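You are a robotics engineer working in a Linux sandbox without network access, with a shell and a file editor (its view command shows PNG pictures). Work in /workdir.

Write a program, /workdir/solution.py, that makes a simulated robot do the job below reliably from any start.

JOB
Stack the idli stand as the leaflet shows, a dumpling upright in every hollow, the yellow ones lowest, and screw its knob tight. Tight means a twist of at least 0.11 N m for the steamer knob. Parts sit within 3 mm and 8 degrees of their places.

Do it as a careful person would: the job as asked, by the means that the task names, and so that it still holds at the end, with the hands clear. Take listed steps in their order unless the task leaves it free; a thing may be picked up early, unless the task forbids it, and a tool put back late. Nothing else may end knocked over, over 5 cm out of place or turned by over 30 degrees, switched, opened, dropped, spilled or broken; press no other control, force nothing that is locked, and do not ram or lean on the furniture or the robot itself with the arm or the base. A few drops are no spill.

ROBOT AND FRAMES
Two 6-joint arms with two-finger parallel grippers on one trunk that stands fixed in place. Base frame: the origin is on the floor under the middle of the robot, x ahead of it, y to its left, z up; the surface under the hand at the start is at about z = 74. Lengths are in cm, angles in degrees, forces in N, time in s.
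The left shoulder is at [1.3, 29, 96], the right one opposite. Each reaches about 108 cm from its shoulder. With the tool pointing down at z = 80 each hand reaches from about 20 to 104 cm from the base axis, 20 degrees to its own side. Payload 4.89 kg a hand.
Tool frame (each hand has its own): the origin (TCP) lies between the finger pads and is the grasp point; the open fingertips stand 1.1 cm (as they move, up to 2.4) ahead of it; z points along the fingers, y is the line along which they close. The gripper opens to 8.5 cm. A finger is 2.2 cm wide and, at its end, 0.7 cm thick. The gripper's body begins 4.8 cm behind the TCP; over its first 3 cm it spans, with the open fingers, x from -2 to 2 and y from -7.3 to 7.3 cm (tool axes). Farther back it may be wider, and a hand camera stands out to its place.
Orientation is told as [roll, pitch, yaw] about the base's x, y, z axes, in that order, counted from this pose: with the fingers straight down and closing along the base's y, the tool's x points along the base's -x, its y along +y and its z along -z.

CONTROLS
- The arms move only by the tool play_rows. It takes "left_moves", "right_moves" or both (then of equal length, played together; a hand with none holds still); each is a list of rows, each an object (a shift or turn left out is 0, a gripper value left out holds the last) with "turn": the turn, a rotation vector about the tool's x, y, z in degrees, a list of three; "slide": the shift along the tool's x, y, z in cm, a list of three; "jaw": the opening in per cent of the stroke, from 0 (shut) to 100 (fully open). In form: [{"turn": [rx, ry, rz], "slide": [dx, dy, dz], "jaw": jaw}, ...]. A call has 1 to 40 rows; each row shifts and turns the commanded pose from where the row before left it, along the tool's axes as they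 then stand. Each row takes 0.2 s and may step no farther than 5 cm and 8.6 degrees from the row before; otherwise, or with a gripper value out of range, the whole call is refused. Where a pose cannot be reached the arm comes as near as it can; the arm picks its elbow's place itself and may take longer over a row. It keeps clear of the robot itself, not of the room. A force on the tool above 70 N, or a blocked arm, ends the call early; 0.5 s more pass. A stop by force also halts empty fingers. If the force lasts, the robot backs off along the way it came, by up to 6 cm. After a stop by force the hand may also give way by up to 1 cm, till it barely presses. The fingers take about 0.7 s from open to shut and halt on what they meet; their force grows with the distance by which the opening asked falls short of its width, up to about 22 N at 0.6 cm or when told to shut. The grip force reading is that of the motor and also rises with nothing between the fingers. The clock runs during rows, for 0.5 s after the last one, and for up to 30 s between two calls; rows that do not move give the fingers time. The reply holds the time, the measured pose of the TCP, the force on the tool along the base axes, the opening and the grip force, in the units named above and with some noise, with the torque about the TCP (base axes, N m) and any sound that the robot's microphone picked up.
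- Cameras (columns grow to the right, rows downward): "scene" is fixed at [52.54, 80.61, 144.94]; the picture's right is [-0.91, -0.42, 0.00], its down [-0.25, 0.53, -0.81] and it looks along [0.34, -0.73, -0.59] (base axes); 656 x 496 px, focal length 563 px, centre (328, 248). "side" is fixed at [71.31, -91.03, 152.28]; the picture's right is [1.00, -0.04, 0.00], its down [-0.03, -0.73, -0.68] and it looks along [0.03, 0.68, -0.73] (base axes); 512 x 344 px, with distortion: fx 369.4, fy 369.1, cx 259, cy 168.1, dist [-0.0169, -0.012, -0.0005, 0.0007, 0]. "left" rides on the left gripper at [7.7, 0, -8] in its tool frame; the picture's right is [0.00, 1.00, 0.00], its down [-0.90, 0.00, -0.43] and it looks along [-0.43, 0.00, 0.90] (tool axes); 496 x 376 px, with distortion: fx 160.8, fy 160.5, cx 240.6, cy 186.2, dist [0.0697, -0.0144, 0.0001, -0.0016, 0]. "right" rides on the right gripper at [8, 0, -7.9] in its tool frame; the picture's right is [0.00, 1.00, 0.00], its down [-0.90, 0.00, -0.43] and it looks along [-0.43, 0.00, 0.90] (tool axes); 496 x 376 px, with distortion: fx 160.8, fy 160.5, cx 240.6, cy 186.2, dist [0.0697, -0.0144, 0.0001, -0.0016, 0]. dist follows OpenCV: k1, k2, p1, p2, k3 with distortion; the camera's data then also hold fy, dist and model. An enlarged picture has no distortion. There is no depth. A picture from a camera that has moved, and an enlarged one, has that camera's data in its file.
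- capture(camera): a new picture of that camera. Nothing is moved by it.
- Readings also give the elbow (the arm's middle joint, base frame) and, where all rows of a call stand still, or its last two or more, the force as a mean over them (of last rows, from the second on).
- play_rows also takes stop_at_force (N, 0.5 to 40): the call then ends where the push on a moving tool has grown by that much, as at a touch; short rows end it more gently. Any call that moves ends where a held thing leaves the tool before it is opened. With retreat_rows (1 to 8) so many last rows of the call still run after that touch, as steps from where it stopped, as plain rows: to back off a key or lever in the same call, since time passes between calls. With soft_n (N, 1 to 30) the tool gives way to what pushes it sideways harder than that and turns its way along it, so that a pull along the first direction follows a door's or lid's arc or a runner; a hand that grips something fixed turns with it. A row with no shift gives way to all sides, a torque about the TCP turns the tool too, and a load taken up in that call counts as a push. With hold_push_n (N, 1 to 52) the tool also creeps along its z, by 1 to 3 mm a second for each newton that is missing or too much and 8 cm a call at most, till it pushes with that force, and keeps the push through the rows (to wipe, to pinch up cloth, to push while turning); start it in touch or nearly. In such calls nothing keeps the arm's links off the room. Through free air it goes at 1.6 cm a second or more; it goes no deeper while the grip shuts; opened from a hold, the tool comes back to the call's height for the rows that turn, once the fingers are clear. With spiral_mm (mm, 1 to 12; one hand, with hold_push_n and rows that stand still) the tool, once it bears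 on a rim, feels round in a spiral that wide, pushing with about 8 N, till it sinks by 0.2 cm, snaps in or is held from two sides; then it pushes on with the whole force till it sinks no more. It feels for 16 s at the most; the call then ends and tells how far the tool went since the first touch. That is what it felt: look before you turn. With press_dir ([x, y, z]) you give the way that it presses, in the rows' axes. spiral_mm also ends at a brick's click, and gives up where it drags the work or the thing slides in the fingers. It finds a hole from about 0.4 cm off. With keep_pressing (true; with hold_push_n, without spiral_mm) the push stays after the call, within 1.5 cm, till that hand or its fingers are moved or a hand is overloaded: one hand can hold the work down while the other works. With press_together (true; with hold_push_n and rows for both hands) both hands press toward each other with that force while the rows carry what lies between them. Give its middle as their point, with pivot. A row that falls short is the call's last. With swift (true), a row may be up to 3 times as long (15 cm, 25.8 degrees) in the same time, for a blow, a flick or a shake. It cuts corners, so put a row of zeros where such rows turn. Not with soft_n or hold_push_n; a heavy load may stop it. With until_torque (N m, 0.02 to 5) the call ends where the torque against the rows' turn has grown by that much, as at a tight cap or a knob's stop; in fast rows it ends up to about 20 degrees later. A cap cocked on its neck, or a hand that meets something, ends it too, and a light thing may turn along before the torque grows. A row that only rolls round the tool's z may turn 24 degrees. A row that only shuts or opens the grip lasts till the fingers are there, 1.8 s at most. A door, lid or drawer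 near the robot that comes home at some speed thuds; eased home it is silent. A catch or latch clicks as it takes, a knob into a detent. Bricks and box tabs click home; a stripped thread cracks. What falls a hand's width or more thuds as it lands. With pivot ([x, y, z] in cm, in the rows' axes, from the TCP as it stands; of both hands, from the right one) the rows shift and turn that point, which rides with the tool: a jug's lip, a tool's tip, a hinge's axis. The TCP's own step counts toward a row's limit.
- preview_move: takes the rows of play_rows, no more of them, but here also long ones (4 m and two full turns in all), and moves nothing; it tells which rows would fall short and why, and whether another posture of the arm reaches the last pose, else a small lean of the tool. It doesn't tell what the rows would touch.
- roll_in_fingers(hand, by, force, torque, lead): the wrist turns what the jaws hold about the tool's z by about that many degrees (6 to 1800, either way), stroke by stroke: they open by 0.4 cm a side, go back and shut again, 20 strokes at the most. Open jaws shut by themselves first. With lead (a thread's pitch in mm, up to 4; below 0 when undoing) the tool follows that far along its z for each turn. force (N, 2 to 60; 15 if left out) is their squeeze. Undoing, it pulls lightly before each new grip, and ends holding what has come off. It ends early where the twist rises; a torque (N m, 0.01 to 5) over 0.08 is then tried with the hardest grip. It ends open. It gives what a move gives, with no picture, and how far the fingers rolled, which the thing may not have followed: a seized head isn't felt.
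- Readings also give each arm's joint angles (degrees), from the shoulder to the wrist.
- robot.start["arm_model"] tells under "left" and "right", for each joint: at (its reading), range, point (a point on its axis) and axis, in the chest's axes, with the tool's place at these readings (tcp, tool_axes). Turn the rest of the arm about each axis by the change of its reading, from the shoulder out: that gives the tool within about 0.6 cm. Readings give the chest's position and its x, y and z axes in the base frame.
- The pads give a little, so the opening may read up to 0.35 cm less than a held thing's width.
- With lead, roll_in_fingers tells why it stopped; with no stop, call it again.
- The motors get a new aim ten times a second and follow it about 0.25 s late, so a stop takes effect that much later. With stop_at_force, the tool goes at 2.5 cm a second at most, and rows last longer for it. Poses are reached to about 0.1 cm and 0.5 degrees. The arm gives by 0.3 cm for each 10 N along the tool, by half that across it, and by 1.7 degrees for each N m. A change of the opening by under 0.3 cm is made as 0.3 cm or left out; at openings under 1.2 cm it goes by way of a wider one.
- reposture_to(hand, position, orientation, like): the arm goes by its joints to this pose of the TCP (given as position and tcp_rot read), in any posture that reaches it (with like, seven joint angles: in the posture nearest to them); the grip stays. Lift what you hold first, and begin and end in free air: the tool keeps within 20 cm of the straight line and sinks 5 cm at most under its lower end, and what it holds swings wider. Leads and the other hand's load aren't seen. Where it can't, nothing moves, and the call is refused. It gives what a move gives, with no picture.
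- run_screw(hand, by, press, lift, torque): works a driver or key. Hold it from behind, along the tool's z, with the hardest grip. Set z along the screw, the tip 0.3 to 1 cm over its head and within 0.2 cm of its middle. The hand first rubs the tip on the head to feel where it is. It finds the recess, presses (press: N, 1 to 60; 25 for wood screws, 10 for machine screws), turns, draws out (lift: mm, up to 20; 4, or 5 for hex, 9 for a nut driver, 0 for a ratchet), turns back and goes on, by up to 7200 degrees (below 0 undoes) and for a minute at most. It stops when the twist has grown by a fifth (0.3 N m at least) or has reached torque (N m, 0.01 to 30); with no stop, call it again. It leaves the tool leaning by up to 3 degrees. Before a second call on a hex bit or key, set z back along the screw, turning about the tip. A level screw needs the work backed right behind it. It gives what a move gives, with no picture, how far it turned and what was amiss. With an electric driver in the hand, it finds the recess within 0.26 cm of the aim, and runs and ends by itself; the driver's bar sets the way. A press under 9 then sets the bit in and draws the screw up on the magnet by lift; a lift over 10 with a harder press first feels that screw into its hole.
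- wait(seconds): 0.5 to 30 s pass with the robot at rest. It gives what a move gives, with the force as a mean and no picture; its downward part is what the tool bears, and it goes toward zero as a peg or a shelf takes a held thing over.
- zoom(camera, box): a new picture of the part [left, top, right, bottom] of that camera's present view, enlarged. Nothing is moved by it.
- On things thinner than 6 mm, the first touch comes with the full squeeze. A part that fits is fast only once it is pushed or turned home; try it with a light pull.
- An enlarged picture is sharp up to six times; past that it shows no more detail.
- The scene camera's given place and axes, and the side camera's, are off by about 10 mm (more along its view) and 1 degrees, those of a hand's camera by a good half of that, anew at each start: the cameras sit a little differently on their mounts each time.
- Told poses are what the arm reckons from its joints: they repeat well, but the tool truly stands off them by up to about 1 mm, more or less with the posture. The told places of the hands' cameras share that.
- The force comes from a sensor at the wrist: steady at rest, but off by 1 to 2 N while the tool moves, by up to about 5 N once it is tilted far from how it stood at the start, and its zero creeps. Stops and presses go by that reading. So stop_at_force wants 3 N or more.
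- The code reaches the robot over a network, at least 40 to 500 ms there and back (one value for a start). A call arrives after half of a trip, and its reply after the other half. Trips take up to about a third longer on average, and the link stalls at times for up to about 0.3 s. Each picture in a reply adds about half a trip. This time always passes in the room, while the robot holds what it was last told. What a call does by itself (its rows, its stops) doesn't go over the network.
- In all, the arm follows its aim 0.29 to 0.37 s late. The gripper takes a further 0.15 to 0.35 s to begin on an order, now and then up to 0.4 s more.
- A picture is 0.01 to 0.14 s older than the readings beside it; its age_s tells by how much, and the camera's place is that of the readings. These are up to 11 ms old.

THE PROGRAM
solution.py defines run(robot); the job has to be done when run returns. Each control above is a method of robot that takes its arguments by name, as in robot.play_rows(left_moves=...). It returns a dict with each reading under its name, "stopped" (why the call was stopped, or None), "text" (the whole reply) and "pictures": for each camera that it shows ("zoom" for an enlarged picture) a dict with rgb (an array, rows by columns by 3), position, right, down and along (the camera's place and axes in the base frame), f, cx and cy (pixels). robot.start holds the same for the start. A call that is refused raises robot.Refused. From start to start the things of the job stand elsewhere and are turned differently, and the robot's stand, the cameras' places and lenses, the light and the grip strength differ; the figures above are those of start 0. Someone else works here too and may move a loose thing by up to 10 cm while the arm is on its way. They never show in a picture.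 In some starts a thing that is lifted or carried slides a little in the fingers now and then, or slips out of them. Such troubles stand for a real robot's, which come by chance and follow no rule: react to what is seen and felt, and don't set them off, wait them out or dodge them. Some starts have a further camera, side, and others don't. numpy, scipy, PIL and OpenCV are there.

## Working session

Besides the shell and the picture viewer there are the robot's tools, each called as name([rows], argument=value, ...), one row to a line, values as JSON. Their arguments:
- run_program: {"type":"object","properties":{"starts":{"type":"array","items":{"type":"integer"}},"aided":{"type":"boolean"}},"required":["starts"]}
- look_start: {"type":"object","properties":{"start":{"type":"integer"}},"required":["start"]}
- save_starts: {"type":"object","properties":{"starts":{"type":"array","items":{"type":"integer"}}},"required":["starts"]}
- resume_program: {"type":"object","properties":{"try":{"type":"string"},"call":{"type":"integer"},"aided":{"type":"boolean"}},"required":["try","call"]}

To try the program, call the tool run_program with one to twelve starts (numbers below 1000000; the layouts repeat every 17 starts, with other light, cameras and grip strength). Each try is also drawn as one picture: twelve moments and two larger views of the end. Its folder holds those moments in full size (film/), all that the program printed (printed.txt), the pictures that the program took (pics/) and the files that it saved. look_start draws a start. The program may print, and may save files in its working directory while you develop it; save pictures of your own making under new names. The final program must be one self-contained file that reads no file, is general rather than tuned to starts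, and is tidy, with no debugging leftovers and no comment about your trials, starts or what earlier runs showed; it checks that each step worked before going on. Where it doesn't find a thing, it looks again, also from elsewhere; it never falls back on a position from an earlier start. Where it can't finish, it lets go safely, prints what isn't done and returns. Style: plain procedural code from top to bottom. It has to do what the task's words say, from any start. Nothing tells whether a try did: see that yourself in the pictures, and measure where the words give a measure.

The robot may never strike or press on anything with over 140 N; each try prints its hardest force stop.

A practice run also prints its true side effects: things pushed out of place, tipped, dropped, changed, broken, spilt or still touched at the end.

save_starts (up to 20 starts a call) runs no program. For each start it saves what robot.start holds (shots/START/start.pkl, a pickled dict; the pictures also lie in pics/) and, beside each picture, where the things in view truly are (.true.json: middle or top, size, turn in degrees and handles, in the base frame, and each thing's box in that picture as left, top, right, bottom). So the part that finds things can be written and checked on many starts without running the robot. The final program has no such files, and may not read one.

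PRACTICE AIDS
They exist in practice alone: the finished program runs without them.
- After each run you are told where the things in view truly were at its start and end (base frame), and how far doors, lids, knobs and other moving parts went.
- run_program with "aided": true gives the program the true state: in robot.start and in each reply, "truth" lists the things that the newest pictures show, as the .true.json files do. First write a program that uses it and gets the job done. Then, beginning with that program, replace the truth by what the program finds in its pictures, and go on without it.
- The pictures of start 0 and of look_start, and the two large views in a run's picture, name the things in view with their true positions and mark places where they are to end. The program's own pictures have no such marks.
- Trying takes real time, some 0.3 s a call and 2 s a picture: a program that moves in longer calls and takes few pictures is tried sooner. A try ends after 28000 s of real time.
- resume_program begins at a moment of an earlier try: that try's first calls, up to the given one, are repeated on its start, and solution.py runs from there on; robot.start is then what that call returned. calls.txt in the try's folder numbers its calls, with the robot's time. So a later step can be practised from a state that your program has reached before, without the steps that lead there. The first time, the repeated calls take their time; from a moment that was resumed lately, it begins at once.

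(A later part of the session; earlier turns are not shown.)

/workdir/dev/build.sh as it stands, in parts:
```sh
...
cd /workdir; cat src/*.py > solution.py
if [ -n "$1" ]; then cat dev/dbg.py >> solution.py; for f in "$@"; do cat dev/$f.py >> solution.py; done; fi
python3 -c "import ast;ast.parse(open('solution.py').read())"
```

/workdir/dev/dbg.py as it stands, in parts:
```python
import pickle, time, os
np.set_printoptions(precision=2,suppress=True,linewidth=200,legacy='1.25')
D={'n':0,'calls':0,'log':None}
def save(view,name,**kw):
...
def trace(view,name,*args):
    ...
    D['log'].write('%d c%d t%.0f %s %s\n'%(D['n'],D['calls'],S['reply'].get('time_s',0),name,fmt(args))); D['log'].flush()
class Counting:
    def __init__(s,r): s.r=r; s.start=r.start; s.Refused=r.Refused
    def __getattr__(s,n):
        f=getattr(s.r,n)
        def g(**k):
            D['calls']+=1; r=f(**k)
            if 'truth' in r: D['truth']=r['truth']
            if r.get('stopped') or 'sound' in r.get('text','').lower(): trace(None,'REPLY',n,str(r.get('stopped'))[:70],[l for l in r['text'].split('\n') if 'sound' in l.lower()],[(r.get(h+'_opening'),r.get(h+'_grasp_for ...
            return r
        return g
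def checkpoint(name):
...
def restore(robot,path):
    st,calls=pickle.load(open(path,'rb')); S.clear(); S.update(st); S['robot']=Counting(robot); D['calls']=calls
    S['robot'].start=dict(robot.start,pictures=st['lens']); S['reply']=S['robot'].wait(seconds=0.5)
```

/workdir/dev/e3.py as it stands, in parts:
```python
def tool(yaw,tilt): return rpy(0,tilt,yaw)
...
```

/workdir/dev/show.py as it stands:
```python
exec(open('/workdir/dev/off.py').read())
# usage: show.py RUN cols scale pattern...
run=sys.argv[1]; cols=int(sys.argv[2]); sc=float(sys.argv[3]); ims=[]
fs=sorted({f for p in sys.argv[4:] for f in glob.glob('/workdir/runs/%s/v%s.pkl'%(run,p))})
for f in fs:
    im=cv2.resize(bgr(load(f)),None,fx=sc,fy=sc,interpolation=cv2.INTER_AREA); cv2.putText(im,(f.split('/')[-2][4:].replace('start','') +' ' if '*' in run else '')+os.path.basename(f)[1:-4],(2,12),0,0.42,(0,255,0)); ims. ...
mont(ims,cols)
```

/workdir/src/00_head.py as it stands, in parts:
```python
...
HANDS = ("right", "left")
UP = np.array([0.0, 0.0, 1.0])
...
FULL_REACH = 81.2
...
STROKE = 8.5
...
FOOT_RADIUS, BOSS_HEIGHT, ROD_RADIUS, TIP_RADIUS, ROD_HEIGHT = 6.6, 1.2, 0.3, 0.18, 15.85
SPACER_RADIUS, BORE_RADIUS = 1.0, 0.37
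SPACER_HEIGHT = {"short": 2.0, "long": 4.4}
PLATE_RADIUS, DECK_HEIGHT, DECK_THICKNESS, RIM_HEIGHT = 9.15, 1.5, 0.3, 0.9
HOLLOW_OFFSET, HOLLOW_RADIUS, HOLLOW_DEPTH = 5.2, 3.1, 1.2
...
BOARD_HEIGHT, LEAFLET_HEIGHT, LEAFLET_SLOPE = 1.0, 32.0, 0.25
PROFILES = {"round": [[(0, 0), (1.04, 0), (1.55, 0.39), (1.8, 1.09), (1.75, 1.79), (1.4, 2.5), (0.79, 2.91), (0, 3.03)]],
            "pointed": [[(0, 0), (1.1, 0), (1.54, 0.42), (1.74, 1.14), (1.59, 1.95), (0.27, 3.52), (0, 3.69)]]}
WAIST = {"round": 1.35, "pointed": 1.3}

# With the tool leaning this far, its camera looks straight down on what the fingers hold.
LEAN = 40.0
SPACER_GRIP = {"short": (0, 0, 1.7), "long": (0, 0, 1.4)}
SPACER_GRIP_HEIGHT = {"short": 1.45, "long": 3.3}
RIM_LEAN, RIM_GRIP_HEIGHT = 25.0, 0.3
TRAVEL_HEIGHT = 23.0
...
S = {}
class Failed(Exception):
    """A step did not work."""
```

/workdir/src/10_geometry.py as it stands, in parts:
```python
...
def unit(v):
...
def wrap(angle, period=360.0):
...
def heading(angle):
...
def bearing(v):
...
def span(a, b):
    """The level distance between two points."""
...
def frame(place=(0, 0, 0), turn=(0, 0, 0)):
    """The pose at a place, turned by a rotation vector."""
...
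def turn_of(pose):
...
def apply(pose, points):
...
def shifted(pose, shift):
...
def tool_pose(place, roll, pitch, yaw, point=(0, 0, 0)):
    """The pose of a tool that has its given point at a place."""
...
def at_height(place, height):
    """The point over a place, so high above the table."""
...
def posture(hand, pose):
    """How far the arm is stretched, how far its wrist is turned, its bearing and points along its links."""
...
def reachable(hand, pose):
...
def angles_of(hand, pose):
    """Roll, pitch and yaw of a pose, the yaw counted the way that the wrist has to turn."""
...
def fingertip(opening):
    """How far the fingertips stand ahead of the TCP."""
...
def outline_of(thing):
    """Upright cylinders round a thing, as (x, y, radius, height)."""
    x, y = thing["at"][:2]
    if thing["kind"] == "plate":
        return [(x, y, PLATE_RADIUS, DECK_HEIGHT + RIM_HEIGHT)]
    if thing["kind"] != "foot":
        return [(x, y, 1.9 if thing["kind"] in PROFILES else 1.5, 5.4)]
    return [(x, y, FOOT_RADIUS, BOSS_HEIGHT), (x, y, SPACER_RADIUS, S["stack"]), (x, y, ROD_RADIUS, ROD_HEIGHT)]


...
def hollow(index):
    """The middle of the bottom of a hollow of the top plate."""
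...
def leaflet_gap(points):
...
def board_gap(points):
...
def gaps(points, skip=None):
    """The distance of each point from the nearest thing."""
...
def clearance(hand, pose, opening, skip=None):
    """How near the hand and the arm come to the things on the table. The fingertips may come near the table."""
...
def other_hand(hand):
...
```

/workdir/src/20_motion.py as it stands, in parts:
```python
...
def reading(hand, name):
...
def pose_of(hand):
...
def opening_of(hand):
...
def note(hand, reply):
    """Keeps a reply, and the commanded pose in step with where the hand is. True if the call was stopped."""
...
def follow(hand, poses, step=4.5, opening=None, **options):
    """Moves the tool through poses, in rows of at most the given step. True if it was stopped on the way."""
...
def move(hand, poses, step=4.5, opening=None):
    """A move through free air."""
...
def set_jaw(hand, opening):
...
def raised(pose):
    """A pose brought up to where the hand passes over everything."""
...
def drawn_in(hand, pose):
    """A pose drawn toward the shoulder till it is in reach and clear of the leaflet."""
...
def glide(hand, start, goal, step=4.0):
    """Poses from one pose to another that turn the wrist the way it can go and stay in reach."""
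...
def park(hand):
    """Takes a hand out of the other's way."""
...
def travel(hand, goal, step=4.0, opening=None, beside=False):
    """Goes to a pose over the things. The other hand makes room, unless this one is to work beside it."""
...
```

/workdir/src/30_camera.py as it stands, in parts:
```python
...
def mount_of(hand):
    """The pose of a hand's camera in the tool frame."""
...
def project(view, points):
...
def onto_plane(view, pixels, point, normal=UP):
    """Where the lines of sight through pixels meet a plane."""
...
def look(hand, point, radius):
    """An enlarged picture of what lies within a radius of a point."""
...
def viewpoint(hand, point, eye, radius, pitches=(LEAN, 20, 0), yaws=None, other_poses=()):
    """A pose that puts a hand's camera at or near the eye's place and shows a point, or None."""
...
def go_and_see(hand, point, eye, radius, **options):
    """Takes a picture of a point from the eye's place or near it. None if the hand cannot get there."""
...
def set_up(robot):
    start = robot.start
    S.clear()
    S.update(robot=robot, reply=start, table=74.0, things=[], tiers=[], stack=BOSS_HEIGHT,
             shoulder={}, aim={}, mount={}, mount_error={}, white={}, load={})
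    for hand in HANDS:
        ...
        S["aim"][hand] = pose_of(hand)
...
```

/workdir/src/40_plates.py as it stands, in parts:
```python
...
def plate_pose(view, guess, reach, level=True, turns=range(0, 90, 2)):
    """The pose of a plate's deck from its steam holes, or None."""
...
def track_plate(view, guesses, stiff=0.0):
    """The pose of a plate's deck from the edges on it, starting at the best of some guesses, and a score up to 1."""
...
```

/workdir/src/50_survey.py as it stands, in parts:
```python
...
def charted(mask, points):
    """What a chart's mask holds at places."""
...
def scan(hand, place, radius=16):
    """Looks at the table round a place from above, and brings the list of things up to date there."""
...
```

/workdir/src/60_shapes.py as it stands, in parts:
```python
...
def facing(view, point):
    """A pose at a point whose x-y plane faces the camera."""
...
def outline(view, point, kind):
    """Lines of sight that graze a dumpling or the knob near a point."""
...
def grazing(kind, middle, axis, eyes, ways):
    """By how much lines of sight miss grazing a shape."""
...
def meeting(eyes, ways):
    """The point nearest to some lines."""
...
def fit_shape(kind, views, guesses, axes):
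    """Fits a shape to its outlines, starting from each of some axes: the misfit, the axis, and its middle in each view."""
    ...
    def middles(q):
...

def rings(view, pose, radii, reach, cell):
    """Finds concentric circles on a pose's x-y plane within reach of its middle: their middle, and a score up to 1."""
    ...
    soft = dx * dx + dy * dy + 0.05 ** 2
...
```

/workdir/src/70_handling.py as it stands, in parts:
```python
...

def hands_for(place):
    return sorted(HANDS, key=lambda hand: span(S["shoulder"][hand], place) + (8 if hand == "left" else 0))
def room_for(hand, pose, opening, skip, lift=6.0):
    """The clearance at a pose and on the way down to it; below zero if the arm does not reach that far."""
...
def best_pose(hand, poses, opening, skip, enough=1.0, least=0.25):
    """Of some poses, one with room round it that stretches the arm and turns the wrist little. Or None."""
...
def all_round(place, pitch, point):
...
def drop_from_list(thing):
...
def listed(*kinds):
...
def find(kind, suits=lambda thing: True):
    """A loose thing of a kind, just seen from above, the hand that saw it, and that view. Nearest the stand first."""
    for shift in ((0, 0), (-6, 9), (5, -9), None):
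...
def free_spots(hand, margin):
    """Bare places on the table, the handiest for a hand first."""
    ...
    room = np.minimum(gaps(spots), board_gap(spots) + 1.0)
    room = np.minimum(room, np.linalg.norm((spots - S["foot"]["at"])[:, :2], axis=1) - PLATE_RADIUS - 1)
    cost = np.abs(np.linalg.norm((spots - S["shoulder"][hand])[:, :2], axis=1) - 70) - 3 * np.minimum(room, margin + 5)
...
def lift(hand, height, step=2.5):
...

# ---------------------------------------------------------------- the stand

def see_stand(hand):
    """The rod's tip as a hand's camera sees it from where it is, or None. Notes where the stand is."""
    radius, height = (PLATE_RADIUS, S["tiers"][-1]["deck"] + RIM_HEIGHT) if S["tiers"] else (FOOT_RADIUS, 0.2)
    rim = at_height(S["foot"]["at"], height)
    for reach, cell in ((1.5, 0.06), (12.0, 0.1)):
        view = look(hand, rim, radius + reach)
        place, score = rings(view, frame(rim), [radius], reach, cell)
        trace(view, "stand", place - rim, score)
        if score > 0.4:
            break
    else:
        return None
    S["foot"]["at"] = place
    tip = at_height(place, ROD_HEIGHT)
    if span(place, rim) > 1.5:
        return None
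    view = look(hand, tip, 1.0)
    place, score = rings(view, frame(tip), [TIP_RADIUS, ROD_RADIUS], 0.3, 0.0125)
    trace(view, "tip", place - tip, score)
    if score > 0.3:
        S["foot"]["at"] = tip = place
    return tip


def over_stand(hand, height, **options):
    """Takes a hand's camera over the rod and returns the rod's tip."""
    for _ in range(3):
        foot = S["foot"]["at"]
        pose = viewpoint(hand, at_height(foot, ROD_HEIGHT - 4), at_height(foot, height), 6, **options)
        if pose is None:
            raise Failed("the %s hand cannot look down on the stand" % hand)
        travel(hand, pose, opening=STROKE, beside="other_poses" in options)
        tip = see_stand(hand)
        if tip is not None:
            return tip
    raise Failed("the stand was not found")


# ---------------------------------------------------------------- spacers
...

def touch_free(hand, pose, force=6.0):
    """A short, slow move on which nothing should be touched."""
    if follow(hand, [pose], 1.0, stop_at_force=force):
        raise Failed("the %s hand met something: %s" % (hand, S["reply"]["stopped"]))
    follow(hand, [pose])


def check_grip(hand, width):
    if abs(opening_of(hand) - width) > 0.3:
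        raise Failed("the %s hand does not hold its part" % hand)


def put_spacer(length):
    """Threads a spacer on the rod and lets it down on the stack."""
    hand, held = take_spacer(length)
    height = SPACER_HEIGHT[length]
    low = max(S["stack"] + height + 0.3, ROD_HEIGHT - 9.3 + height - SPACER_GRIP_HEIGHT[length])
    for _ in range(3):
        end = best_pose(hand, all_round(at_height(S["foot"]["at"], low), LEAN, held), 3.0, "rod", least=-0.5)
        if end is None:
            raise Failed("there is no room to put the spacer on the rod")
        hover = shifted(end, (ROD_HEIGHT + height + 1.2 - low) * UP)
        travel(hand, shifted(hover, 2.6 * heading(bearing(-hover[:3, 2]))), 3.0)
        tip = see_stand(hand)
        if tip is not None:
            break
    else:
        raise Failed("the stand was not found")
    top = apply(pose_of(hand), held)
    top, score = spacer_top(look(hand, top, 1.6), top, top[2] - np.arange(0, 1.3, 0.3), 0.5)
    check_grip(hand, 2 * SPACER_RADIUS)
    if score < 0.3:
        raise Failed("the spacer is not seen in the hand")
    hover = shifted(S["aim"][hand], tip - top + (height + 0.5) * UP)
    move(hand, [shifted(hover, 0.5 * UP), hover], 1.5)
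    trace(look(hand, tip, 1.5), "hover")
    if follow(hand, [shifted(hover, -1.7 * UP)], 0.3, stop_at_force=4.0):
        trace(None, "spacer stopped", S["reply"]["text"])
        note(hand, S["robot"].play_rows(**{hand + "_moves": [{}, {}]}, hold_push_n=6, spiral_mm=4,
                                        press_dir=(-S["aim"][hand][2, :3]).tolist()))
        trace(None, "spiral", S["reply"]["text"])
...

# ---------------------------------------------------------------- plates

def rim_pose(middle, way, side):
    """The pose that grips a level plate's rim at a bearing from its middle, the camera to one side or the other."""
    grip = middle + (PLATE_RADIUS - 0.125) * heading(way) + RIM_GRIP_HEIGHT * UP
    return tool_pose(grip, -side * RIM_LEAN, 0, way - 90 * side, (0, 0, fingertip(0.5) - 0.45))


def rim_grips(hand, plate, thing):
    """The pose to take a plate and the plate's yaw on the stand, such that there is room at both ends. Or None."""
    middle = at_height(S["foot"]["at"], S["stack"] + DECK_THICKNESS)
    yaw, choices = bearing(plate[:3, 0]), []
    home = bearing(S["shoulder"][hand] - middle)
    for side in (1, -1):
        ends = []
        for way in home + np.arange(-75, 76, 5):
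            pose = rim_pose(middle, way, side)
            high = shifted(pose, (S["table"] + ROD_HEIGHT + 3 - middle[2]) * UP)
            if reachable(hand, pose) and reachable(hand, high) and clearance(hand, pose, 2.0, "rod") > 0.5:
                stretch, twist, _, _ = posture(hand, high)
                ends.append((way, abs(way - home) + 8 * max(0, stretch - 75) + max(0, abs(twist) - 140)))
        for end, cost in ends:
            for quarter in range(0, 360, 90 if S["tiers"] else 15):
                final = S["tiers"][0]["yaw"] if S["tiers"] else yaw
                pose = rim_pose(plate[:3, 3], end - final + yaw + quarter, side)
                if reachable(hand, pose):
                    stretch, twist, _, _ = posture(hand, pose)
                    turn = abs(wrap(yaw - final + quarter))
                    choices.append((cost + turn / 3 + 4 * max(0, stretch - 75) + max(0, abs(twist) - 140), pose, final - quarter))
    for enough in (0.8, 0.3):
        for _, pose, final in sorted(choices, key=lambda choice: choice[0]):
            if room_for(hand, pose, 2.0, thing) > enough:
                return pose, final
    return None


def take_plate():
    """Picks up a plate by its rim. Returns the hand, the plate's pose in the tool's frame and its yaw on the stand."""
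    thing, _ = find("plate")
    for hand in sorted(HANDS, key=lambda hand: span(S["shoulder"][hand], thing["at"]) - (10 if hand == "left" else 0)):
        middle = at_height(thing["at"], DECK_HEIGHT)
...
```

```bash
cd /workdir && cp -r src /tmp/src_old && python3 - <<'E'
import re
def sub(f,a,b,n=1):
    s=open(f).read(); assert a in s,(f,a); open(f,'w').write(s.replace(a,b) if n==0 else s.replace(a,b,n))
h='src/00_head.py'
sub(h,'SPACER_RADIUS, BORE_RADIUS = 1.0, 0.37','SPACER_RADIUS, BORE_RADIUS = 1.0, 0.35')
sub(h,'WAIST = {"round": 1.35, "pointed": 1.3}\n','''
# How high above its base each small thing is gripped, how wide it is there, and where that point lies in the tool.
WAIST = {"round": 1.35, "pointed": 1.3, "short": 1.45, "long": 3.3, "knob": 2.3}
WIDTH = {"round": 3.6, "pointed": 3.5, "short": 2.0, "long": 2.0, "knob": 2.7}
GRIP_POINT = {"round": (-0.65, 0, 1.77), "pointed": (-0.65, 0, 1.77), "short": (0, 0, 1.7), "long": (0, 0, 1.4),
              "knob": (0, 0, 1.7)}
DUMPLINGS = ("round", "pointed")
SOFT_GRIP = 2.2
''')
sub(h,'''SPACER_GRIP = {"short": (0, 0, 1.7), "long": (0, 0, 1.4)}
SPACER_GRIP_HEIGHT = {"short": 1.45, "long": 3.3}
''','PITCHES = np.arange(-45, 66, 5)\n')
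sub(h,'''(0.27, 3.52), (0, 3.69)]]}''','''(0.27, 3.52), (0, 3.69)]],
            "short": [[(0, 0), (1.0, 0), (1.0, 2.0), (0, 2.0)]],
            "long": [[(0, 0), (1.0, 0), (1.0, 4.4), (0, 4.4)]],
            "knob": [[(0, 0), (0.7, 0), (0.7, 2.0), (0, 2.0)], [(0, 1.6), (1.35, 1.6), (1.35, 2.6), (0.9, 3.0), (0, 3.0)]]}''')
sub('src/10_geometry.py','1.9 if thing["kind"] in PROFILES else 1.5','1.9 if thing["kind"] in DUMPLINGS else 1.5')
sub('src/30_camera.py','white={}, load={})','white={}, load={}, held={})')
s=open('src/60_shapes.py').read()
s=s.replace('''def rings(view''','''def centre_of(shape, view, guess, axis):
    """The middle of a thing whose axis is known, as far from the camera as the guess; and how much farther it seems."""
    ways, plane = outline(view, guess, shape), facing(view, guess)
    if len(ways) < 15:
        return None
    eye = view["camera"][:3, 3]
    fit = least_squares(lambda q: np.append(grazing(shape, apply(plane, q), axis, eye, ways), 0.03 * q[2]),
                        np.zeros(3), loss="soft_l1", f_scale=0.05)
    trace(view, "centre", shape, fit.x, np.median(np.abs(fit.fun)), len(ways))
    if np.median(np.abs(fit.fun)) > 0.09:
        return None
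    return onto_plane(view, project(view, apply(plane, fit.x)), guess, plane[:3, 2]), fit.x[2]


def rings(view''')
open('src/60_shapes.py','w').write(s)
old=open('src/70_handling.py').read()
a=old.index('def hands_for'); b=old.index('# ---------------------------------------------------------------- the stand')
head=old[:b]
head=head.replace('"""A loose thing of a kind, just seen from above, the hand that saw it, and that view. Nearest the stand first."""','"""A loose thing of a kind, just seen from above, and the hand that saw it. Those nearest the stand come first."""')
open('src/70_handling.py','w').write(head+'''def touch_free(hand, pose, force=6.0):
    """A short, slow move on which nothing should be touched."""
    if follow(hand, [pose], 1.0, stop_at_force=force):
        raise Failed("the %s hand met something: %s" % (hand, S["reply"]["stopped"]))
    follow(hand, [pose])


def tilt_of(axis):
    return np.degrees(np.arccos(np.clip(axis[2], -1, 1)))


def depth_below(shape, axis):
    """How far a thing's lowest point lies below its middle."""
    across, up = np.vstack(PROFILES[shape]).T
    return (across * np.hypot(axis[0], axis[1]) - (up - WAIST[shape]) * axis[2]).max()


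def side_views(hand, thing, count, rise):
    """Pictures of a thing from different sides, where little else is in the way or behind it."""
    middle, home = thing["at"], bearing(S["shoulder"][hand] - thing["at"])

    def murk(way):
        line = middle + np.linspace(-7, 25, 33)[:, None] * (heading(way) + rise * UP)
        line[:, 2] = np.maximum(line[:, 2], S["table"] + 0.5)
        return max(0, 2.5 - gaps(line, thing).min()) + 2 * (not charted(S["top"], line[:1])[0]) + abs(wrap(way - home)) / 300

    views, taken = [], []
    for way in sorted(range(0, 360, 15), key=murk):
        if len(views) < count and all(50 < abs(wrap(way - other)) < 140 for other in taken):
            eye = middle + 29 * unit(heading(way) + rise * UP)
            pose = viewpoint(hand, middle, eye, 3, pitches=(-30, -15, 0), yaws=way + np.arange(160, 201, 20))
            if pose is not None and span((pose @ mount_of(hand))[:3, 3], eye) < 4:
                travel(hand, pose, opening=STROKE)
                views.append(look(hand, middle, 3.4))
                taken.append(way)
    if not views:
        raise Failed("a thing cannot be seen from the side")
    return views


def top_view(hand, thing):
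    out = heading(bearing(thing["at"] - S["foot"]["at"])) * (6 if span(thing["at"], S["foot"]["at"]) < 15 else 0)
    view = go_and_see(hand, thing["at"], at_height(thing["at"] + out, 26), 3.4)
    if view is None:
        raise Failed("a thing cannot be seen from above")
    return view


def spacer_top(view, top, reach):
    """The middle of a standing spacer's top near a guess, and a score up to 1."""
    return rings(view, frame(top), [BORE_RADIUS, SPACER_RADIUS - 0.02], reach, 0.02)


def standing_spacer(above, aside, thing):
    """Notes the length and the middle of a spacer if two views show it standing. True if they do."""
    choices = []
    for shape, base in itertools.product(SPACER_HEIGHT, (0.0, BOARD_HEIGHT)):
        top = onto_plane(above, project(above, thing["at"]), at_height((0, 0), base + SPACER_HEIGHT[shape]))
        top, score = spacer_top(above, top, 1.6)
        choices.append((min(score, spacer_top(aside, top, 0.25)[1]), shape, top))
    trace(above, "spacer above"); trace(aside, "spacer aside", np.array([c[0] for c in choices]))
    score, shape, top = max(choices, key=lambda choice: choice[0])
    if score > 0.4:
        thing.update(shape=shape, axis=UP, at=top + (WAIST[shape] - SPACER_HEIGHT[shape]) * UP)
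    return score > 0.4


def examine(hand, thing):
    """Notes a small thing's shape, its middle and the way its axis points."""
    views = [top_view(hand, thing)]
    if thing["kind"] == "spacer" and standing_spacer(views[0], side_views(hand, thing, 1, 1.2)[0], thing):
        return
    views += side_views(hand, thing, 2, 0.6)
    axes = [UP, -UP] + [unit(heading(way) + rise * UP) for way in range(0, 360, 90) for rise in (0.6, -0.6)]
    fits = [(fit, shape) for shape in (SPACER_HEIGHT if thing["kind"] == "spacer" else [thing["kind"]])
            for fit in [fit_shape(shape, views, [thing["at"]] * len(views), axes)] if fit is not None]
    for view in views: trace(view, "exam " + thing["kind"], thing["at"]) if view is views[0] else save_quiet(view, "exam " + thing["kind"], thing["at"])
    if not fits:
        raise Failed("a %s is not where it was seen" % thing["kind"])
    (misfit, axis, middles), shape = min(fits, key=lambda pair: pair[0][0])
    eyes = np.array([view["camera"][:3, 3] for view in views])
    middle = meeting(eyes, unit(middles - eyes))
    trace(None, "fit", shape, "%.3f" % misfit, tilt_of(axis), middle, middle[2] - S["table"] - depth_below(shape, axis), sorted((round(f[0], 3), round(tilt_of(f[1]))) for f in S["dbg"])[::3])
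    if misfit > 0.06:
        raise Failed("a %s has not the shape it should have" % thing["kind"])
    if tilt_of(axis) < 7:
        base = BOARD_HEIGHT if middle[2] - S["table"] - WAIST[shape] > BOARD_HEIGHT / 2 else 0.0
        axis, middle = UP, onto_plane(views[0], project(views[0], middles[0]), at_height(middle, base + WAIST[shape]))
    thing.update(shape=shape, axis=axis, at=middle)


def sight(hand, shape, middle, axis):
    """The middle of a thing that the hand is about to grip, as its camera sees it from there."""
    if shape in SPACER_HEIGHT and tilt_of(axis) < 7:
        top = middle + (SPACER_HEIGHT[shape] - WAIST[shape]) * UP
        view = look(hand, top, 2.0)
        seen, score = spacer_top(view, top, 0.8)
        trace(view, "sight", seen - top, score)
        found = (middle + seen - top, 0) if score > 0.4 else None
    else:
        found = centre_of(shape, look(hand, middle, 3.4), middle, axis)
    if found is None or np.linalg.norm(found[0] - middle) > 1.0:
        raise Failed("a thing is no longer where it was seen")
    return found[0]


def squeeze(hand, shape):
    """Shuts the fingers on a thing; on a dumpling step by step, till they just hold it."""
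    for opening in np.arange(WIDTH[shape] - 0.2, 2.0, -0.31) if shape in DUMPLINGS else [0.0]:
        set_jaw(hand, opening)
        trace(None, "squeeze", opening, opening_of(hand), reading(hand, "grasp_force"))
        if reading(hand, "grasp_force") >= SOFT_GRIP:
            break


def check_grip(hand):
    held = S["held"][hand]
    least, most = (0.15, 1.0) if held["shape"] == "plate" else np.add(WIDTH[held["shape"]], (-1.2, 0.4))
    if not least < opening_of(hand) < most or reading(hand, "grasp_force") < 1.0:
        raise Failed("the %s hand does not hold its part" % hand)


def take(hand, thing, pose):
    """Picks up an examined thing at a pose of the tool."""
    shape = thing["shape"]
    travel(hand, shifted(pose, 3.5 * UP), opening=WIDTH[shape] + 1.7)
    seen = sight(hand, shape, thing["at"], thing["axis"])
    pose = shifted(pose, seen - thing["at"])
    move(hand, [shifted(pose, 2.5 * UP)])
    touch_free(hand, pose)
    squeeze(hand, shape)
    _, pitch, yaw = angles_of(hand, pose)
    S["held"][hand] = {"shape": shape, "kind": thing["kind"], "point": apply(np.linalg.inv(pose_of(hand)), seen),
                       "axis": pose[:3, :3].T @ thing["axis"],
                       "pitch": pitch - np.degrees(np.arctan2(thing["axis"] @ heading(yaw), thing["axis"][2]))}
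    drop_from_list(thing)
    out = heading(bearing(seen - S["foot"]["at"])) * np.clip(12.5 - span(seen, S["foot"]["at"]), 0, 1.5) * bool(S["tiers"])
    move(hand, [shifted(pose, out + 0.7 * UP), shifted(pose, out + 5 * UP)], 2.0)
    check_grip(hand)


def let_go(hand, opening, back):
    """Opens the fingers and draws them back by a shift."""
    set_jaw(hand, opening)
    S["held"].pop(hand, None)
    S["load"][hand] = np.zeros((0, 3))
    move(hand, [shifted(S["aim"][hand], back)], 1.5)


def put_down(hand, spots):
    """Sets a held small thing down on one of some bare places, as upright as the wrist allows."""
    held = S["held"][hand]
    shape, opening = held["shape"], WIDTH[held["shape"]] + 1.2
    for pitch in sorted(np.append(PITCHES, np.clip(held["pitch"], PITCHES[0], PITCHES[-1])), key=lambda p: abs(p - held["pitch"])):
        axis = tool_pose((0, 0, 0), 0, pitch, 0)[:3, :3] @ held["axis"]
        for spot in spots[:24:3]:
            middle = spot + (depth_below(shape, axis) + 0.15) * UP
            pose = best_pose(hand, all_round(middle, pitch, held["point"]), opening, None, enough=0.5)
            if pose is not None:
                travel(hand, shifted(pose, 2 * UP), 3.0)
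                check_grip(hand)
                follow(hand, [pose], 0.5, stop_at_force=3.5)
                let_go(hand, opening, 5 * UP)
                S["things"].append({"kind": held["kind"], "at": at_height(spot, 1.7)})
                trace(look(hand, middle, 4), "put down", pitch, tilt_of(axis), spot)
                return S["things"][-1]
    raise Failed("there is no room to put a thing down")


def any_grip(thing):
    """A hand and a pose to take a thing, from which the wrist can turn it as nearly upright as may be."""
    shape, axis, choices = thing["shape"], thing["axis"], []
    for yaw, pitch in itertools.product(range(0, 360, 10), PITCHES):
        side = abs(axis @ heading(yaw + 90))
        last = pitch - np.degrees(np.arctan2(axis @ heading(yaw), axis[2]))
        if side < 0.2:
            beyond = max(0, last - PITCHES[-2], PITCHES[1] - last)
            point = np.array(GRIP_POINT[shape]) * [0, 0, 1]
            choices.append((beyond + 50 * side + (abs(pitch - 25) + abs(last - 25)) / 20, tool_pose(thing["at"], 0, pitch, yaw, point)))
    for _, pose in sorted(choices, key=lambda choice: choice[0]):
        for hand in hands_for(thing["at"]):
            if room_for(hand, pose, WIDTH[shape] + 1.7, thing) > 0.4:
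                return hand, pose
    raise Failed("there is no room to grip a %s" % thing["kind"])


def rehouse(thing):
    """Moves an examined thing to a bare and handy place, and stands it up as far as one turn of the wrist goes."""
    hand, pose = any_grip(thing)
    take(hand, thing, pose)
    return put_down(hand, free_spots(hand, 5.0) or free_spots(hand, 3.0))


def fetch(kind, shape, pitches, goal, skip):
    """Picks up a thing standing upright, with a hand that can bring it to a goal. Returns that hand."""
    for _ in range(8):
        thing, hand = find(kind, lambda thing: thing.get("shape", shape) == shape)
        examine(hand, thing)
        if thing["shape"] != shape:
            thing["misses"] = 0
            continue
        for hand, pitch in itertools.product(hands_for(thing["at"]), pitches) if tilt_of(thing["axis"]) < 7 else ():
            pose = best_pose(hand, all_round(thing["at"], pitch, GRIP_POINT[shape]), WIDTH[shape] + 1.7, thing)
            ends = all_round(goal + WAIST[shape] * UP, pitch, GRIP_POINT[shape])
            if pose is not None and best_pose(hand, ends, WIDTH[shape] + 0.7, skip, least=-0.5) is not None:
                take(hand, thing, pose)
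                return hand
        rehouse(thing)["misses"] = -1
    raise Failed("no %s %s could be picked up" % (shape, kind))
''')
open('src/75_stand.py','w').write('''

# ---------------------------------------------------------------- the stand

def see_stand(hand):
    """Whether a hand's camera sees the stand where it was known to be. Notes where it is."""
    radius, height = (PLATE_RADIUS, S["tiers"][-1]["deck"] + RIM_HEIGHT) if S["tiers"] else (FOOT_RADIUS, 0.2)
    rim = at_height(S["foot"]["at"], height)
    for reach, cell in ((1.5, 0.06), (12.0, 0.1)):
        view = look(hand, rim, radius + reach)
        place, score = rings(view, frame(rim), [radius], reach, cell)
        trace(view, "stand", place - rim, score)
        if score > 0.4:
            S["foot"]["at"] = place
            return span(place, rim) < 1.5
    return False


def see_tip(hand):
    """The rod's tip as a hand's camera sees it from where it is."""
    tip = at_height(S["foot"]["at"], ROD_HEIGHT)
    view = look(hand, tip, 1.0)
    place, score = rings(view, frame(tip), [TIP_RADIUS, ROD_RADIUS], 0.3, 0.0125)
    trace(view, "tip", place - tip, score)
    return place if score > 0.3 else tip


def over_stand(hand, height, **options):
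    """Takes a hand's camera over the rod and notes where the stand is."""
    for _ in range(3):
        foot = S["foot"]["at"]
        pose = viewpoint(hand, at_height(foot, ROD_HEIGHT - 4), at_height(foot, height), 6, **options)
        if pose is None:
            raise Failed("the %s hand cannot look down on the stand" % hand)
        travel(hand, pose, opening=STROKE, beside="other_poses" in options)
        if see_stand(hand):
            return
    raise Failed("the stand was not found")


def handy(place):
    """Whether a hand reaches the knob, and both reach the plates, on a stand at a place."""
    knob = min(posture(hand, tool_pose(at_height(place, ROD_HEIGHT + 5), 0, 0, 0))[0] for hand in HANDS)
    rims = [at_height(place + PLATE_RADIUS * heading(bearing(S["shoulder"][hand] - place)), ROD_HEIGHT + 5) for hand in HANDS]
    return max([knob] + [posture(hand, tool_pose(rim, 0, 0, 0))[0] + 1 for hand, rim in zip(HANDS, rims)]) < FULL_REACH - 0.3


def crowding(place):
    """The loose things that would be in the way of a stand at a place."""
    reach = {"plate": 2 * PLATE_RADIUS + 0.3, "spacer": PLATE_RADIUS + 1.3}
    return [thing for thing in S["things"]
            if thing is not S["foot"] and span(thing["at"], place) < reach.get(thing["kind"], PLATE_RADIUS + 1.8)]


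def home_for_foot():
    """The place nearest to the foot where the stand is in reach and has room."""
    foot, choices = S["foot"]["at"], []
    for shift in itertools.product(np.arange(-20.0, 8), np.arange(-16.0, 17), [0.0]):
        place = at_height(foot + shift, 0.2)
        rim = place + (FOOT_RADIUS + 0.5) * np.array([heading(a) for a in range(0, 360, 15)])
        if handy(place) and board_gap(rim).min() > -0.5 and charted(S["top"], rim).all() and leaflet_gap(rim).min() > 3:
            near = {thing["kind"] + str(id(thing)) for a in (0, 90, 180, 270) for thing in crowding(place + 0.7 * heading(a))}
            choices.append((span(place, foot) + sum(60 if name.startswith("plate") else 6 for name in near), place))
    if not choices:
        raise Failed("there is no place in reach for the stand")
    return min(choices, key=lambda choice: choice[0])[1]


def move_foot(place):
    """Takes the bare foot by its rod and carries it low over the table to a place."""
    hand, point = hands_for(S["foot"]["at"])[0], (0, 0, 1.5)
    over_stand(hand, ROD_HEIGHT + 22)
    grip = at_height(see_tip(hand), 10)
    shift = at_height(place, 10) - grip
    pose = best_pose(hand, [pose for pose in all_round(grip, LEAN, point) if reachable(hand, shifted(pose, shift))], 3.0, S["foot"])
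    if pose is None:
        raise Failed("there is no room to grip the rod")
    travel(hand, raised(pose), opening=3.0)
    if not see_stand(hand) or span(S["foot"]["at"], grip) > 0.6:
        raise Failed("the foot has moved")
    touch_free(hand, pose)
    set_jaw(hand, 0.0)
    try:
        move(hand, [shifted(pose, 0.5 * UP), shifted(pose, shift + 0.5 * UP)], 0.6)
        follow(hand, [shifted(pose, shift)], 0.25, stop_at_force=5.0)
    finally:
        S["foot"]["at"] = apply(pose_of(hand), point)
        let_go(hand, 3.0, 8 * UP)


def settle_stand():
    """Sees to it that the stand is in reach of both hands and that nothing stands where the plates go."""
    for _ in range(8):
        over_stand(hands_for(S["foot"]["at"])[0], ROD_HEIGHT + 22)
        place = S["foot"]["at"] if handy(S["foot"]["at"]) else home_for_foot()
        near = [thing for thing in crowding(place) if thing["kind"] != "plate"]
        trace(None, "settle", S["foot"]["at"], place, [(t["kind"], t["at"]) for t in near])
        S["home"] = place
        if near:
            hand = hands_for(near[0]["at"])[0]
            scan(hand, near[0]["at"])
            if any(near[0] is thing for thing in crowding(place)):
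                examine(hand, near[0])
                rehouse(near[0])
        elif handy(S["foot"]["at"]):
            return
        else:
            move_foot(place)
    raise Failed("no room could be made for the stand")


# ---------------------------------------------------------------- spacers

def thread_spacer(shape):
    """Threads a spacer on the rod and lets it down on the stack."""
    height, above = SPACER_HEIGHT[shape], SPACER_HEIGHT[shape] - WAIST[shape]
    low = max(S["stack"] + WAIST[shape] + 0.3, ROD_HEIGHT - 9.3)
    hand = fetch("spacer", shape, (LEAN, 50), at_height(S["foot"]["at"], low - WAIST[shape]), "rod")
    held = S["held"][hand]
    for _ in range(3):
        end = best_pose(hand, all_round(at_height(S["foot"]["at"], low), held["pitch"], held["point"]), 3.0, "rod", least=-0.5)
        if end is None:
            raise Failed("there is no room to put the spacer on the rod")
        hover = shifted(end, (ROD_HEIGHT + WAIST[shape] + 1.5 - low) * UP)
        travel(hand, shifted(hover, 2.6 * heading(bearing(-hover[:3, 2]))), 3.0)
        if see_stand(hand):
            break
    else:
        raise Failed("the stand was not found")
    tip, top = see_tip(hand), apply(pose_of(hand), held["point"]) + above * UP
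    view = look(hand, top, 1.6)
    found = [spacer_top(view, onto_plane(view, project(view, top), top - sunk * UP), 0.5) for sunk in np.arange(0, 1.3, 0.3)]
    trace(view, "spacer held", np.array([f[1] for f in found]), found[0][0] - top)
    top, score = max(found, key=lambda pair: pair[1])
    check_grip(hand)
    if score < 0.3:
        raise Failed("the spacer is not seen in the hand")
    hover = shifted(S["aim"][hand], tip - top + (height + 0.5) * UP)
    move(hand, [shifted(hover, 0.7 * UP), hover], 1.5)
    save_quiet(look(hand, tip, 1.5), "hover")
    if follow(hand, [shifted(hover, -1.7 * UP)], 0.3, stop_at_force=4.0):
        note(hand, S["robot"].play_rows(**{hand + "_moves": [{}, {}]}, hold_push_n=6, spiral_mm=4,
                                        press_dir=(-S["aim"][hand][2, :3]).tolist()))
        trace(None, "spiral", S["reply"]["text"][:300])
        if pose_of(hand)[2, 3] > hover[2, 3] - 1.0:
            raise Failed("the spacer did not go on the rod")
    follow(hand, [shifted(S["aim"][hand], (end[2, 3] - S["aim"][hand][2, 3]) * UP)], 1.0, stop_at_force=6.0)
    let_go(hand, 3.0, -3.5 * S["aim"][hand][:3, 2])


def spacer_is_on(shape):
    """Whether a spacer lies on the stack, seen at a slant. Notes the stack's new height."""
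    hand = hands_for(S["foot"]["at"])[0]
    over_stand(hand, ROD_HEIGHT + 22)
    top = at_height(S["foot"]["at"], S["stack"] + SPACER_HEIGHT[shape])
    eye = at_height(top + 16 * heading(bearing(S["shoulder"][hand] - top)), ROD_HEIGHT + 20)
    view = go_and_see(hand, top, eye, 3, pitches=(0, 20, -15))
    score = view and rings(view, frame(top), [SPACER_RADIUS - 0.02], 0.3, 0.02)[1]
    trace(view, "spacer on", score, rings(view, frame(top - SPACER_HEIGHT[shape] * UP), [SPACER_RADIUS - 0.02], 0.3, 0.02)[1])
    if not score or score < 0.35:
        return False
    S["stack"] += SPACER_HEIGHT[shape]
    return True
''')
open('src/80_rims.py','w').write('''

# ---------------------------------------------------------------- plates

def rim_pose(middle, way, side, lean):
    """The pose that grips a level plate's rim at a bearing from its middle, the camera to one side or the other."""
    grip = middle + (PLATE_RADIUS - 0.125) * heading(way) + RIM_GRIP_HEIGHT * UP
    return tool_pose(grip, -side * lean, 0, way - 90 * side, (0, 0, fingertip(0.5) - 0.58))


def strain(hand, pose):
    """How hard a pose is for an arm; infinite if it is out of reach."""
    stretch, twist, _, _ = posture(hand, pose)
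    return 6 * max(0, stretch - 75) + max(0, abs(twist) - 140) if reachable(hand, pose) else np.inf


def rim_grips(hand, plate, thing):
    """The pose to take a plate and the plate's yaw on the stand, such that there is room at both ends. Or None.

    A gripped plate may settle at any lean to the fingers, so the stand has to be in reach for the least and the most.
    """
    low, high = (at_height(S["foot"]["at"], height) for height in (S["stack"] + DECK_THICKNESS, ROD_HEIGHT + 2.5))
    yaw, home, choices = bearing(plate[:3, 0]), bearing(S["shoulder"][hand] - low), []
    finals = S["tiers"][0]["yaw"] + np.arange(0, 360, 90) if S["tiers"] else yaw + np.arange(0, 360, 30)
    for side, final, corner in itertools.product((1, -1), finals, np.arange(0, 360, 22.5)):
        if abs(wrap(final + corner - home)) < 80:
            pose = rim_pose(plate[:3, 3], yaw + corner, side, RIM_LEAN)
            cost = strain(hand, pose) + max(strain(hand, rim_pose(high, final + corner, side, lean)) for lean in (3, 29))
            cost += abs(wrap(final + corner - home)) / 2 + abs(wrap(final - yaw)) / 4
            choices += [(cost, pose, side, final, corner)] if cost < np.inf else []
    for enough in (0.8, 0.3):
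        for _, pose, side, final, corner in sorted(choices, key=lambda choice: choice[0]):
            ends = [rim_pose(low, final + corner, side, lean) for lean in (3, 29)]
            if min(clearance(hand, end, 2.0, "rod") for end in ends) > 0.3 and room_for(hand, pose, 2.0, thing) > enough:
                return pose, final
    return None


def take_plate():
    """Picks up a plate by its rim. Returns the hand and the plate's yaw on the stand."""
    thing, _ = find("plate")
    for hand in sorted(HANDS, key=lambda hand: span(S["shoulder"][hand], thing["at"]) - (10 if hand == "left" else 0)):
        middle = at_height(thing["at"], DECK_HEIGHT)
        view = go_and_see(hand, middle, at_height(middle, 34), PLATE_RADIUS + 1)
        plate = view and plate_pose(view, frame(middle), 2.0)
        if plate is None:
            continue
        plate = frame(onto_plane(view, project(view, plate[:3, 3]), middle), bearing(plate[:3, 0]) * UP)
        grip = rim_grips(hand, plate, thing)
        trace(view, "plate", plate[:3, 3], bearing(plate[:3, 0]), grip and grip[1])
        if grip is not None:
            break
    else:
        raise Failed("a plate cannot be gripped")
    pose, yaw = grip
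    travel(hand, pose @ frame((0, 0, -3.0)), opening=2.0)
    view = look(hand, plate[:3, 3], PLATE_RADIUS)
    seen = plate_pose(view, plate, 0.8, turns=[-3, 0, 3])
    trace(view, "before grip", None if seen is None else seen[:3, 3] - plate[:3, 3])
    if seen is None:
        raise Failed("the plate has moved")
    touch_free(hand, shifted(pose, seen[:3, 3] - plate[:3, 3]))
    set_jaw(hand, 0.0)
    S["held"][hand] = {"shape": "plate", "pose": np.linalg.inv(pose_of(hand)) @ seen}
    drop_from_list(thing)
    lift(hand, 3.5, 1.0)
    plate_in_hand(hand)
    return hand, yaw


def plate_in_hand(hand):
    """Sees anew how the held plate lies in the fingers, and returns its pose."""
    check_grip(hand)
    held, tips = S["held"][hand]["pose"], np.array([0, 0, fingertip(0.5)])
    view = look(hand, apply(pose_of(hand), held[:3, 3]), PLATE_RADIUS)
    for rolls, turns in (([0], [0]), (range(-12, 13, 3), range(-9, 10, 3))):
        seen, score = track_plate(view, [view["tool"] @ frame(tips, (hinge, roll, 0)) @ frame(-tips) @ held @ frame(turn=turn * UP)
                                         for hinge in range(-30, 31, 2) for roll in rolls for turn in turns])
        change = np.linalg.inv(view["tool"] @ held) @ seen
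        trace(view, "in hand", score, change[:3, 3], turn_of(change), opening_of(hand), reading(hand, "grasp_force"))
        if score > 0.48:
            S["held"][hand]["pose"] = held = np.linalg.inv(view["tool"]) @ seen
            S["load"][hand] = apply(held, [PLATE_RADIUS * heading(way) for way in range(0, 360, 20)])
            return seen
    raise Failed("the plate is not seen in the hand")


def holding(hand, place, yaw):
    """The pose of the tool that has the held plate level at a place."""
    return frame(place, yaw * UP) @ np.linalg.inv(S["held"][hand]["pose"])


def centre_plate(hand, tip, yaw):
    """Brings the held plate's hole over the rod's tip, as the other hand's camera sees both."""
    hover = tip + 1.0 * UP
    move(hand, [holding(hand, hover + UP, yaw)], 2.0)
    plate_in_hand(hand)
    move(hand, [holding(hand, hover, yaw)], 1.0)
    for _ in range(4):
        plate = pose_of(hand) @ S["held"][hand]["pose"]
        view = look(other_hand(hand), plate[:3, 3], PLATE_RADIUS - 1)
        shifts = itertools.product(np.arange(-0.6, 0.7, 0.15), np.arange(-0.6, 0.7, 0.15), [0])
        seen, score = track_plate(view, [shifted(plate, shift) for shift in shifts], 0.05)
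        hole = onto_plane(view, project(view, seen[:3, 3]), plate[:3, 3])
        trace(view, "watch", score, hole - tip, seen[2, 3] - plate[2, 3], turn_of(np.linalg.inv(plate) @ seen))
        if score < 0.4:
            raise Failed("the plate is not seen over the rod")
        if span(hole, tip) < 0.04:
            return
        move(hand, [shifted(S["aim"][hand], (tip - hole) * [1, 1, 0])])


def thread_plate():
    """Threads a plate on the rod while the other hand watches from above, and lets it down on the stack."""
    hand, yaw = take_plate()
    for _ in range(4):
        hover = holding(hand, at_height(S["foot"]["at"], ROD_HEIGHT + 2.5), yaw)
        aside = shifted(hover, 13 * heading(bearing(hover[:3, 3] - S["foot"]["at"])))
        park(other_hand(hand))
        travel(hand, aside, 2.5)
        plate_in_hand(hand)
        known = S["foot"]["at"]
        over_stand(other_hand(hand), ROD_HEIGHT + 27, other_poses=[hover, aside, raised(hover)])
        if span(known, S["foot"]["at"]) > 1.5:
            continue
        tip = see_tip(other_hand(hand))
        centre_plate(hand, tip, yaw)
        stopped = follow(hand, [shifted(S["aim"][hand], -2.7 * UP)], 0.3, stop_at_force=4.0)
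        if not stopped and plate_in_hand(hand)[2, 3] < tip[2] - 0.9:
            break
        lift(hand, 3.5, 1.0)
    else:
        raise Failed("the plate did not go on the rod")
    park(other_hand(hand))
    deck = at_height(plate_in_hand(hand)[:3, 3], S["stack"] + DECK_THICKNESS + 0.05)
    follow(hand, [holding(hand, deck + 2.5 * UP, yaw), holding(hand, deck, yaw)], 0.5, stop_at_force=6.0)
    trace(None, "plate down", plate_in_hand(hand)[:3, 3] - deck)
    let_go(hand, 2.0, -3.5 * S["aim"][hand][:3, 2])


def top_plate(view, deck, yaws):
    """The pose of the plate that lies on the stand at a height, or None."""
    middle = at_height(S["foot"]["at"], deck)
    shifts = list(itertools.product((-0.25, 0, 0.25), (-0.25, 0, 0.25), [0]))
    seen, score = track_plate(view, [frame(middle + shift, yaw * UP) for yaw in yaws for shift in shifts], 0.02)
    trace(view, "top plate", score, seen[:3, 3] - middle, bearing(seen[:3, 0]), tilt_of(seen[:3, 2]))
    if score < 0.4 or abs(seen[2, 3] - middle[2]) > 1.0:
        return None
    return shifted(seen, onto_plane(view, project(view, seen[:3, 3]), middle) - seen[:3, 3])


def plate_is_on():
    """Whether a new plate lies on the stack. Notes it as a tier."""
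    hand, deck = hands_for(S["foot"]["at"])[0], S["stack"] + DECK_THICKNESS
    middle = at_height(S["foot"]["at"], deck)
    view = go_and_see(hand, middle, at_height(middle, ROD_HEIGHT + 22), PLATE_RADIUS + 1)
    plate = view and top_plate(view, deck, range(0, 90, 2))
    if plate is None:
        return False
    S["tiers"].append({"deck": deck, "yaw": bearing(plate[:3, 0]), "filled": []})
    S["stack"] = deck
    return True


# ---------------------------------------------------------------- dumplings

def set_dumpling(hand, index):
    """Sets the held dumpling into a hollow of the top plate."""
    held, tier = S["held"][hand], S["tiers"][-1]
    rise, opening = (WAIST[held["shape"]] + 0.25) * UP, WIDTH[held["shape"]] + 0.7
    for _ in range(3):
        pose = best_pose(hand, all_round(hollow(index) + rise, held["pitch"], held["point"]), opening, "hollow", least=0.0)
        if pose is None:
            raise Failed("there is no room to set a dumpling into its hollow")
        travel(hand, drawn_in(hand, raised(pose)), 3.0)
        if see_stand(hand):
            break
    else:
        raise Failed("the stand was not found")
    pose = shifted(pose, hollow(index) + rise - apply(pose, held["point"]))
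    move(hand, glide(hand, S["aim"][hand], shifted(pose, 4 * UP), 3.0), 3.5)
    check_grip(hand)
    plate = top_plate(look(hand, at_height(S["foot"]["at"], tier["deck"]), PLATE_RADIUS), tier["deck"], tier["yaw"] + np.arange(-10, 11, 2))
    if plate is None:
        raise Failed("the plate on the stand is not seen")
    middle = apply(pose_of(hand), held["point"])
    save_quiet(look(hand, middle, 3.4), "held dumpling", middle)
    bottom = apply(plate, HOLLOW_OFFSET * heading(45 + 90 * index) - HOLLOW_DEPTH * UP)
    pose = shifted(S["aim"][hand], bottom + rise - middle)
    move(hand, [shifted(pose, 2 * UP)], 1.5)
    follow(hand, [pose], 0.4, stop_at_force=3.5)
    follow(hand, [S["aim"][hand]])
    check_grip(hand)
    let_go(hand, opening, 5 * UP)
    tier["filled"].append(index)
    move(hand, [shifted(S["aim"][hand], 3 * UP)], opening=STROKE)
    trace(look(hand, bottom, 4), "set", bottom)
''')
s=open('src/70_handling.py').read()
s=s.replace('''np.linalg.norm((spots - S["foot"]["at"])[:, :2], axis=1) - PLATE_RADIUS - 1)''','''np.linalg.norm((spots - S.get("home", S["foot"]["at"]))[:, :2], axis=1) - PLATE_RADIUS - 3)''')
open('src/70_handling.py','w').write(s)
sub('dev/dbg.py','class Counting:','''def save_quiet(view,name,*args):
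    D['n']+=1; save(view,'v%03d_%s'%(D['n'],name.replace(' ','_')),args=args)
class Counting:''')
sub('dev/dbg.py',"S.update(st); ","S.update(st); S.setdefault('held',{}); ")
sub('dev/off.py',"np.set_printoptions","trace=save_quiet=lambda *a:None\nnp.set_printoptions")
E
cat > dev/r1.py <<'E'
def run(robot):
    restore(robot,'/workdir/runs/010_start31/state_b.pkl')
    t=listed('knob')[0]; top=top_view('right',t); save_quiet(top,'knob',t['at'])
    for v in side_views('right',t,2,0.45): save_quiet(v,'knob',t['at'])
    thread_plate(); assert plate_is_on(); checkpoint('c')
    for i in (0,2,1,3):
        hand=fetch('round','round',(LEAN,50),hollow(i),'hollow'); set_dumpling(hand,i)
    over_stand('right',36); checkpoint('d')
    thread_spacer('long'); assert spacer_is_on('long')
    thread_plate(); assert plate_is_on(); checkpoint('e')
    for i in (0,2,1,3):
        hand=fetch('pointed','pointed',(LEAN,50),hollow(i),'hollow'); set_dumpling(hand,i)
    over_stand('right',36); checkpoint('f')
E
dev/build.sh r1
```

```text
(no output)
```

resume_program(try="runs/010_start31", call=75)

```text
start 31: the program crashed; ended at 198 s after 21 calls; force stops 0; side effects: steam plate0 is still touched; picture: runs/014_start31/film.png
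truly, at the start (base frame, cm): steamer foot middle [82.0, -3.0, 81.9], turned -90.0 degrees; short spacer middle [77.0, -13.1, 75.0], turned 34.0 degrees; steamer plate middle [70.5, 15.6, 75.2], turned -81.0 degrees; round dumpling middle [73.7, -51.7, 75.5], turned 129.0 degrees; round dumpling middle [67.6, 0.9, 75.5], turned -121.0 degrees; round dumpling middle [97.1, -12.0, 75.5], turned 84.0 degrees; round dumpling middle [65.2, -18.1, 76.5], turned -35.0 degrees; long spacer middle [70.4, -5.9, 76.2], turned 140.0 degrees; steamer plate middle [76.0, 40.4, 75.2], turned -68.0 degrees; pointed dumpling middle [72.8, -32.9, 76.8], turned 5.0 degrees; pointed dumpling middle [96.2, -1.0, 75.8], turned 145.0 degrees; pointed dumpling middle [60.2, -26.9, 75.8], turned 97.0 degrees; pointed dumpling middle [89.7, -26.9, 75.8], turned -47.0 degrees; long spacer middle [84.8, 8.3, 76.2], turned 72.0 degrees; steamer plate middle [92.2, 25.7, 75.2], turned -49.0 degrees; pointed dumpling middle [89.2, -14.0, 75.8], turned 26.0 degrees
truly, at the end (base frame, cm): steamer foot middle [82.0, -3.0, 81.9], turned -90.0 degrees; short spacer middle [82.0, -3.0, 76.2], turned 60.0 degrees; steamer plate middle [71.1, 4.4, 91.9], turned -81.0 degrees; round dumpling middle [73.7, -51.7, 75.5], turned 129.0 degrees; round dumpling middle [67.6, 0.9, 75.5], turned -121.0 degrees; round dumpling middle [97.1, -12.0, 75.5], turned 84.0 degrees; round dumpling middle [65.2, -18.1, 76.5], turned -35.0 degrees; long spacer middle [70.4, -5.9, 76.2], turned 140.0 degrees; steamer plate middle [76.0, 40.4, 75.2], turned -68.0 degrees; pointed dumpling middle [72.8, -32.9, 76.8], turned 5.0 degrees; pointed dumpling middle [96.2, -1.0, 75.8], turned 145.0 degrees; pointed dumpling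 middle [60.2, -26.9, 75.8], turned 97.0 degrees; pointed dumpling middle [89.7, -26.9, 75.8], turned -47.0 degrees; long spacer middle [84.8, 8.3, 76.2], turned 72.0 degrees; steamer plate middle [92.2, 25.7, 75.2], turned -49.0 degrees; pointed dumpling middle [89.2, -14.0, 75.8], turned 26.0 degrees
Traceback (most recent call last):
  File "solution.py", line 1669, in run
    thread_plate(); assert plate_is_on(); checkpoint('c')
    ~~~~~~~~~~~~^^
  File "solution.py", line 1552, in thread_plate
    over_stand(other_hand(hand), ROD_HEIGHT + 27, other_poses=[hover, aside, raised(hover)])
    ~~~~~~~~~~^^^^^^^^^^^^^^^^^^^^^^^^^^^^^^^^^^^^^^^^^^^^^^^^^^^^^^^^^^^^^^^^^^^^^^^^^^^^^^
  File "solution.py", line 1300, in over_stand
    raise Failed("the %s hand cannot look down on the stand" % hand)
<run_path>.Failed: the right hand cannot look down on the stand
```

```bash
cd /workdir && cat runs/014_start31/log.txt | cut -c1-200; python3 dev/show.py 014_start31 3 0.8 '*'
```

```text
4 c87 t177 plate [70.5  15.57 75.48] 9.59 9.59
5 c89 t185 before grip [0.02 0.09 0.06]
6 c94 t193 in hand 0.61 [-0.27  0.42  2.93] [-14.56 -14.65   0.32] 0.48 42.7
7 c96 t197 in hand 0.57 [-0.   -0.   -0.02] [ 0.03 -0.01  0.06] 0.48 42.2
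```

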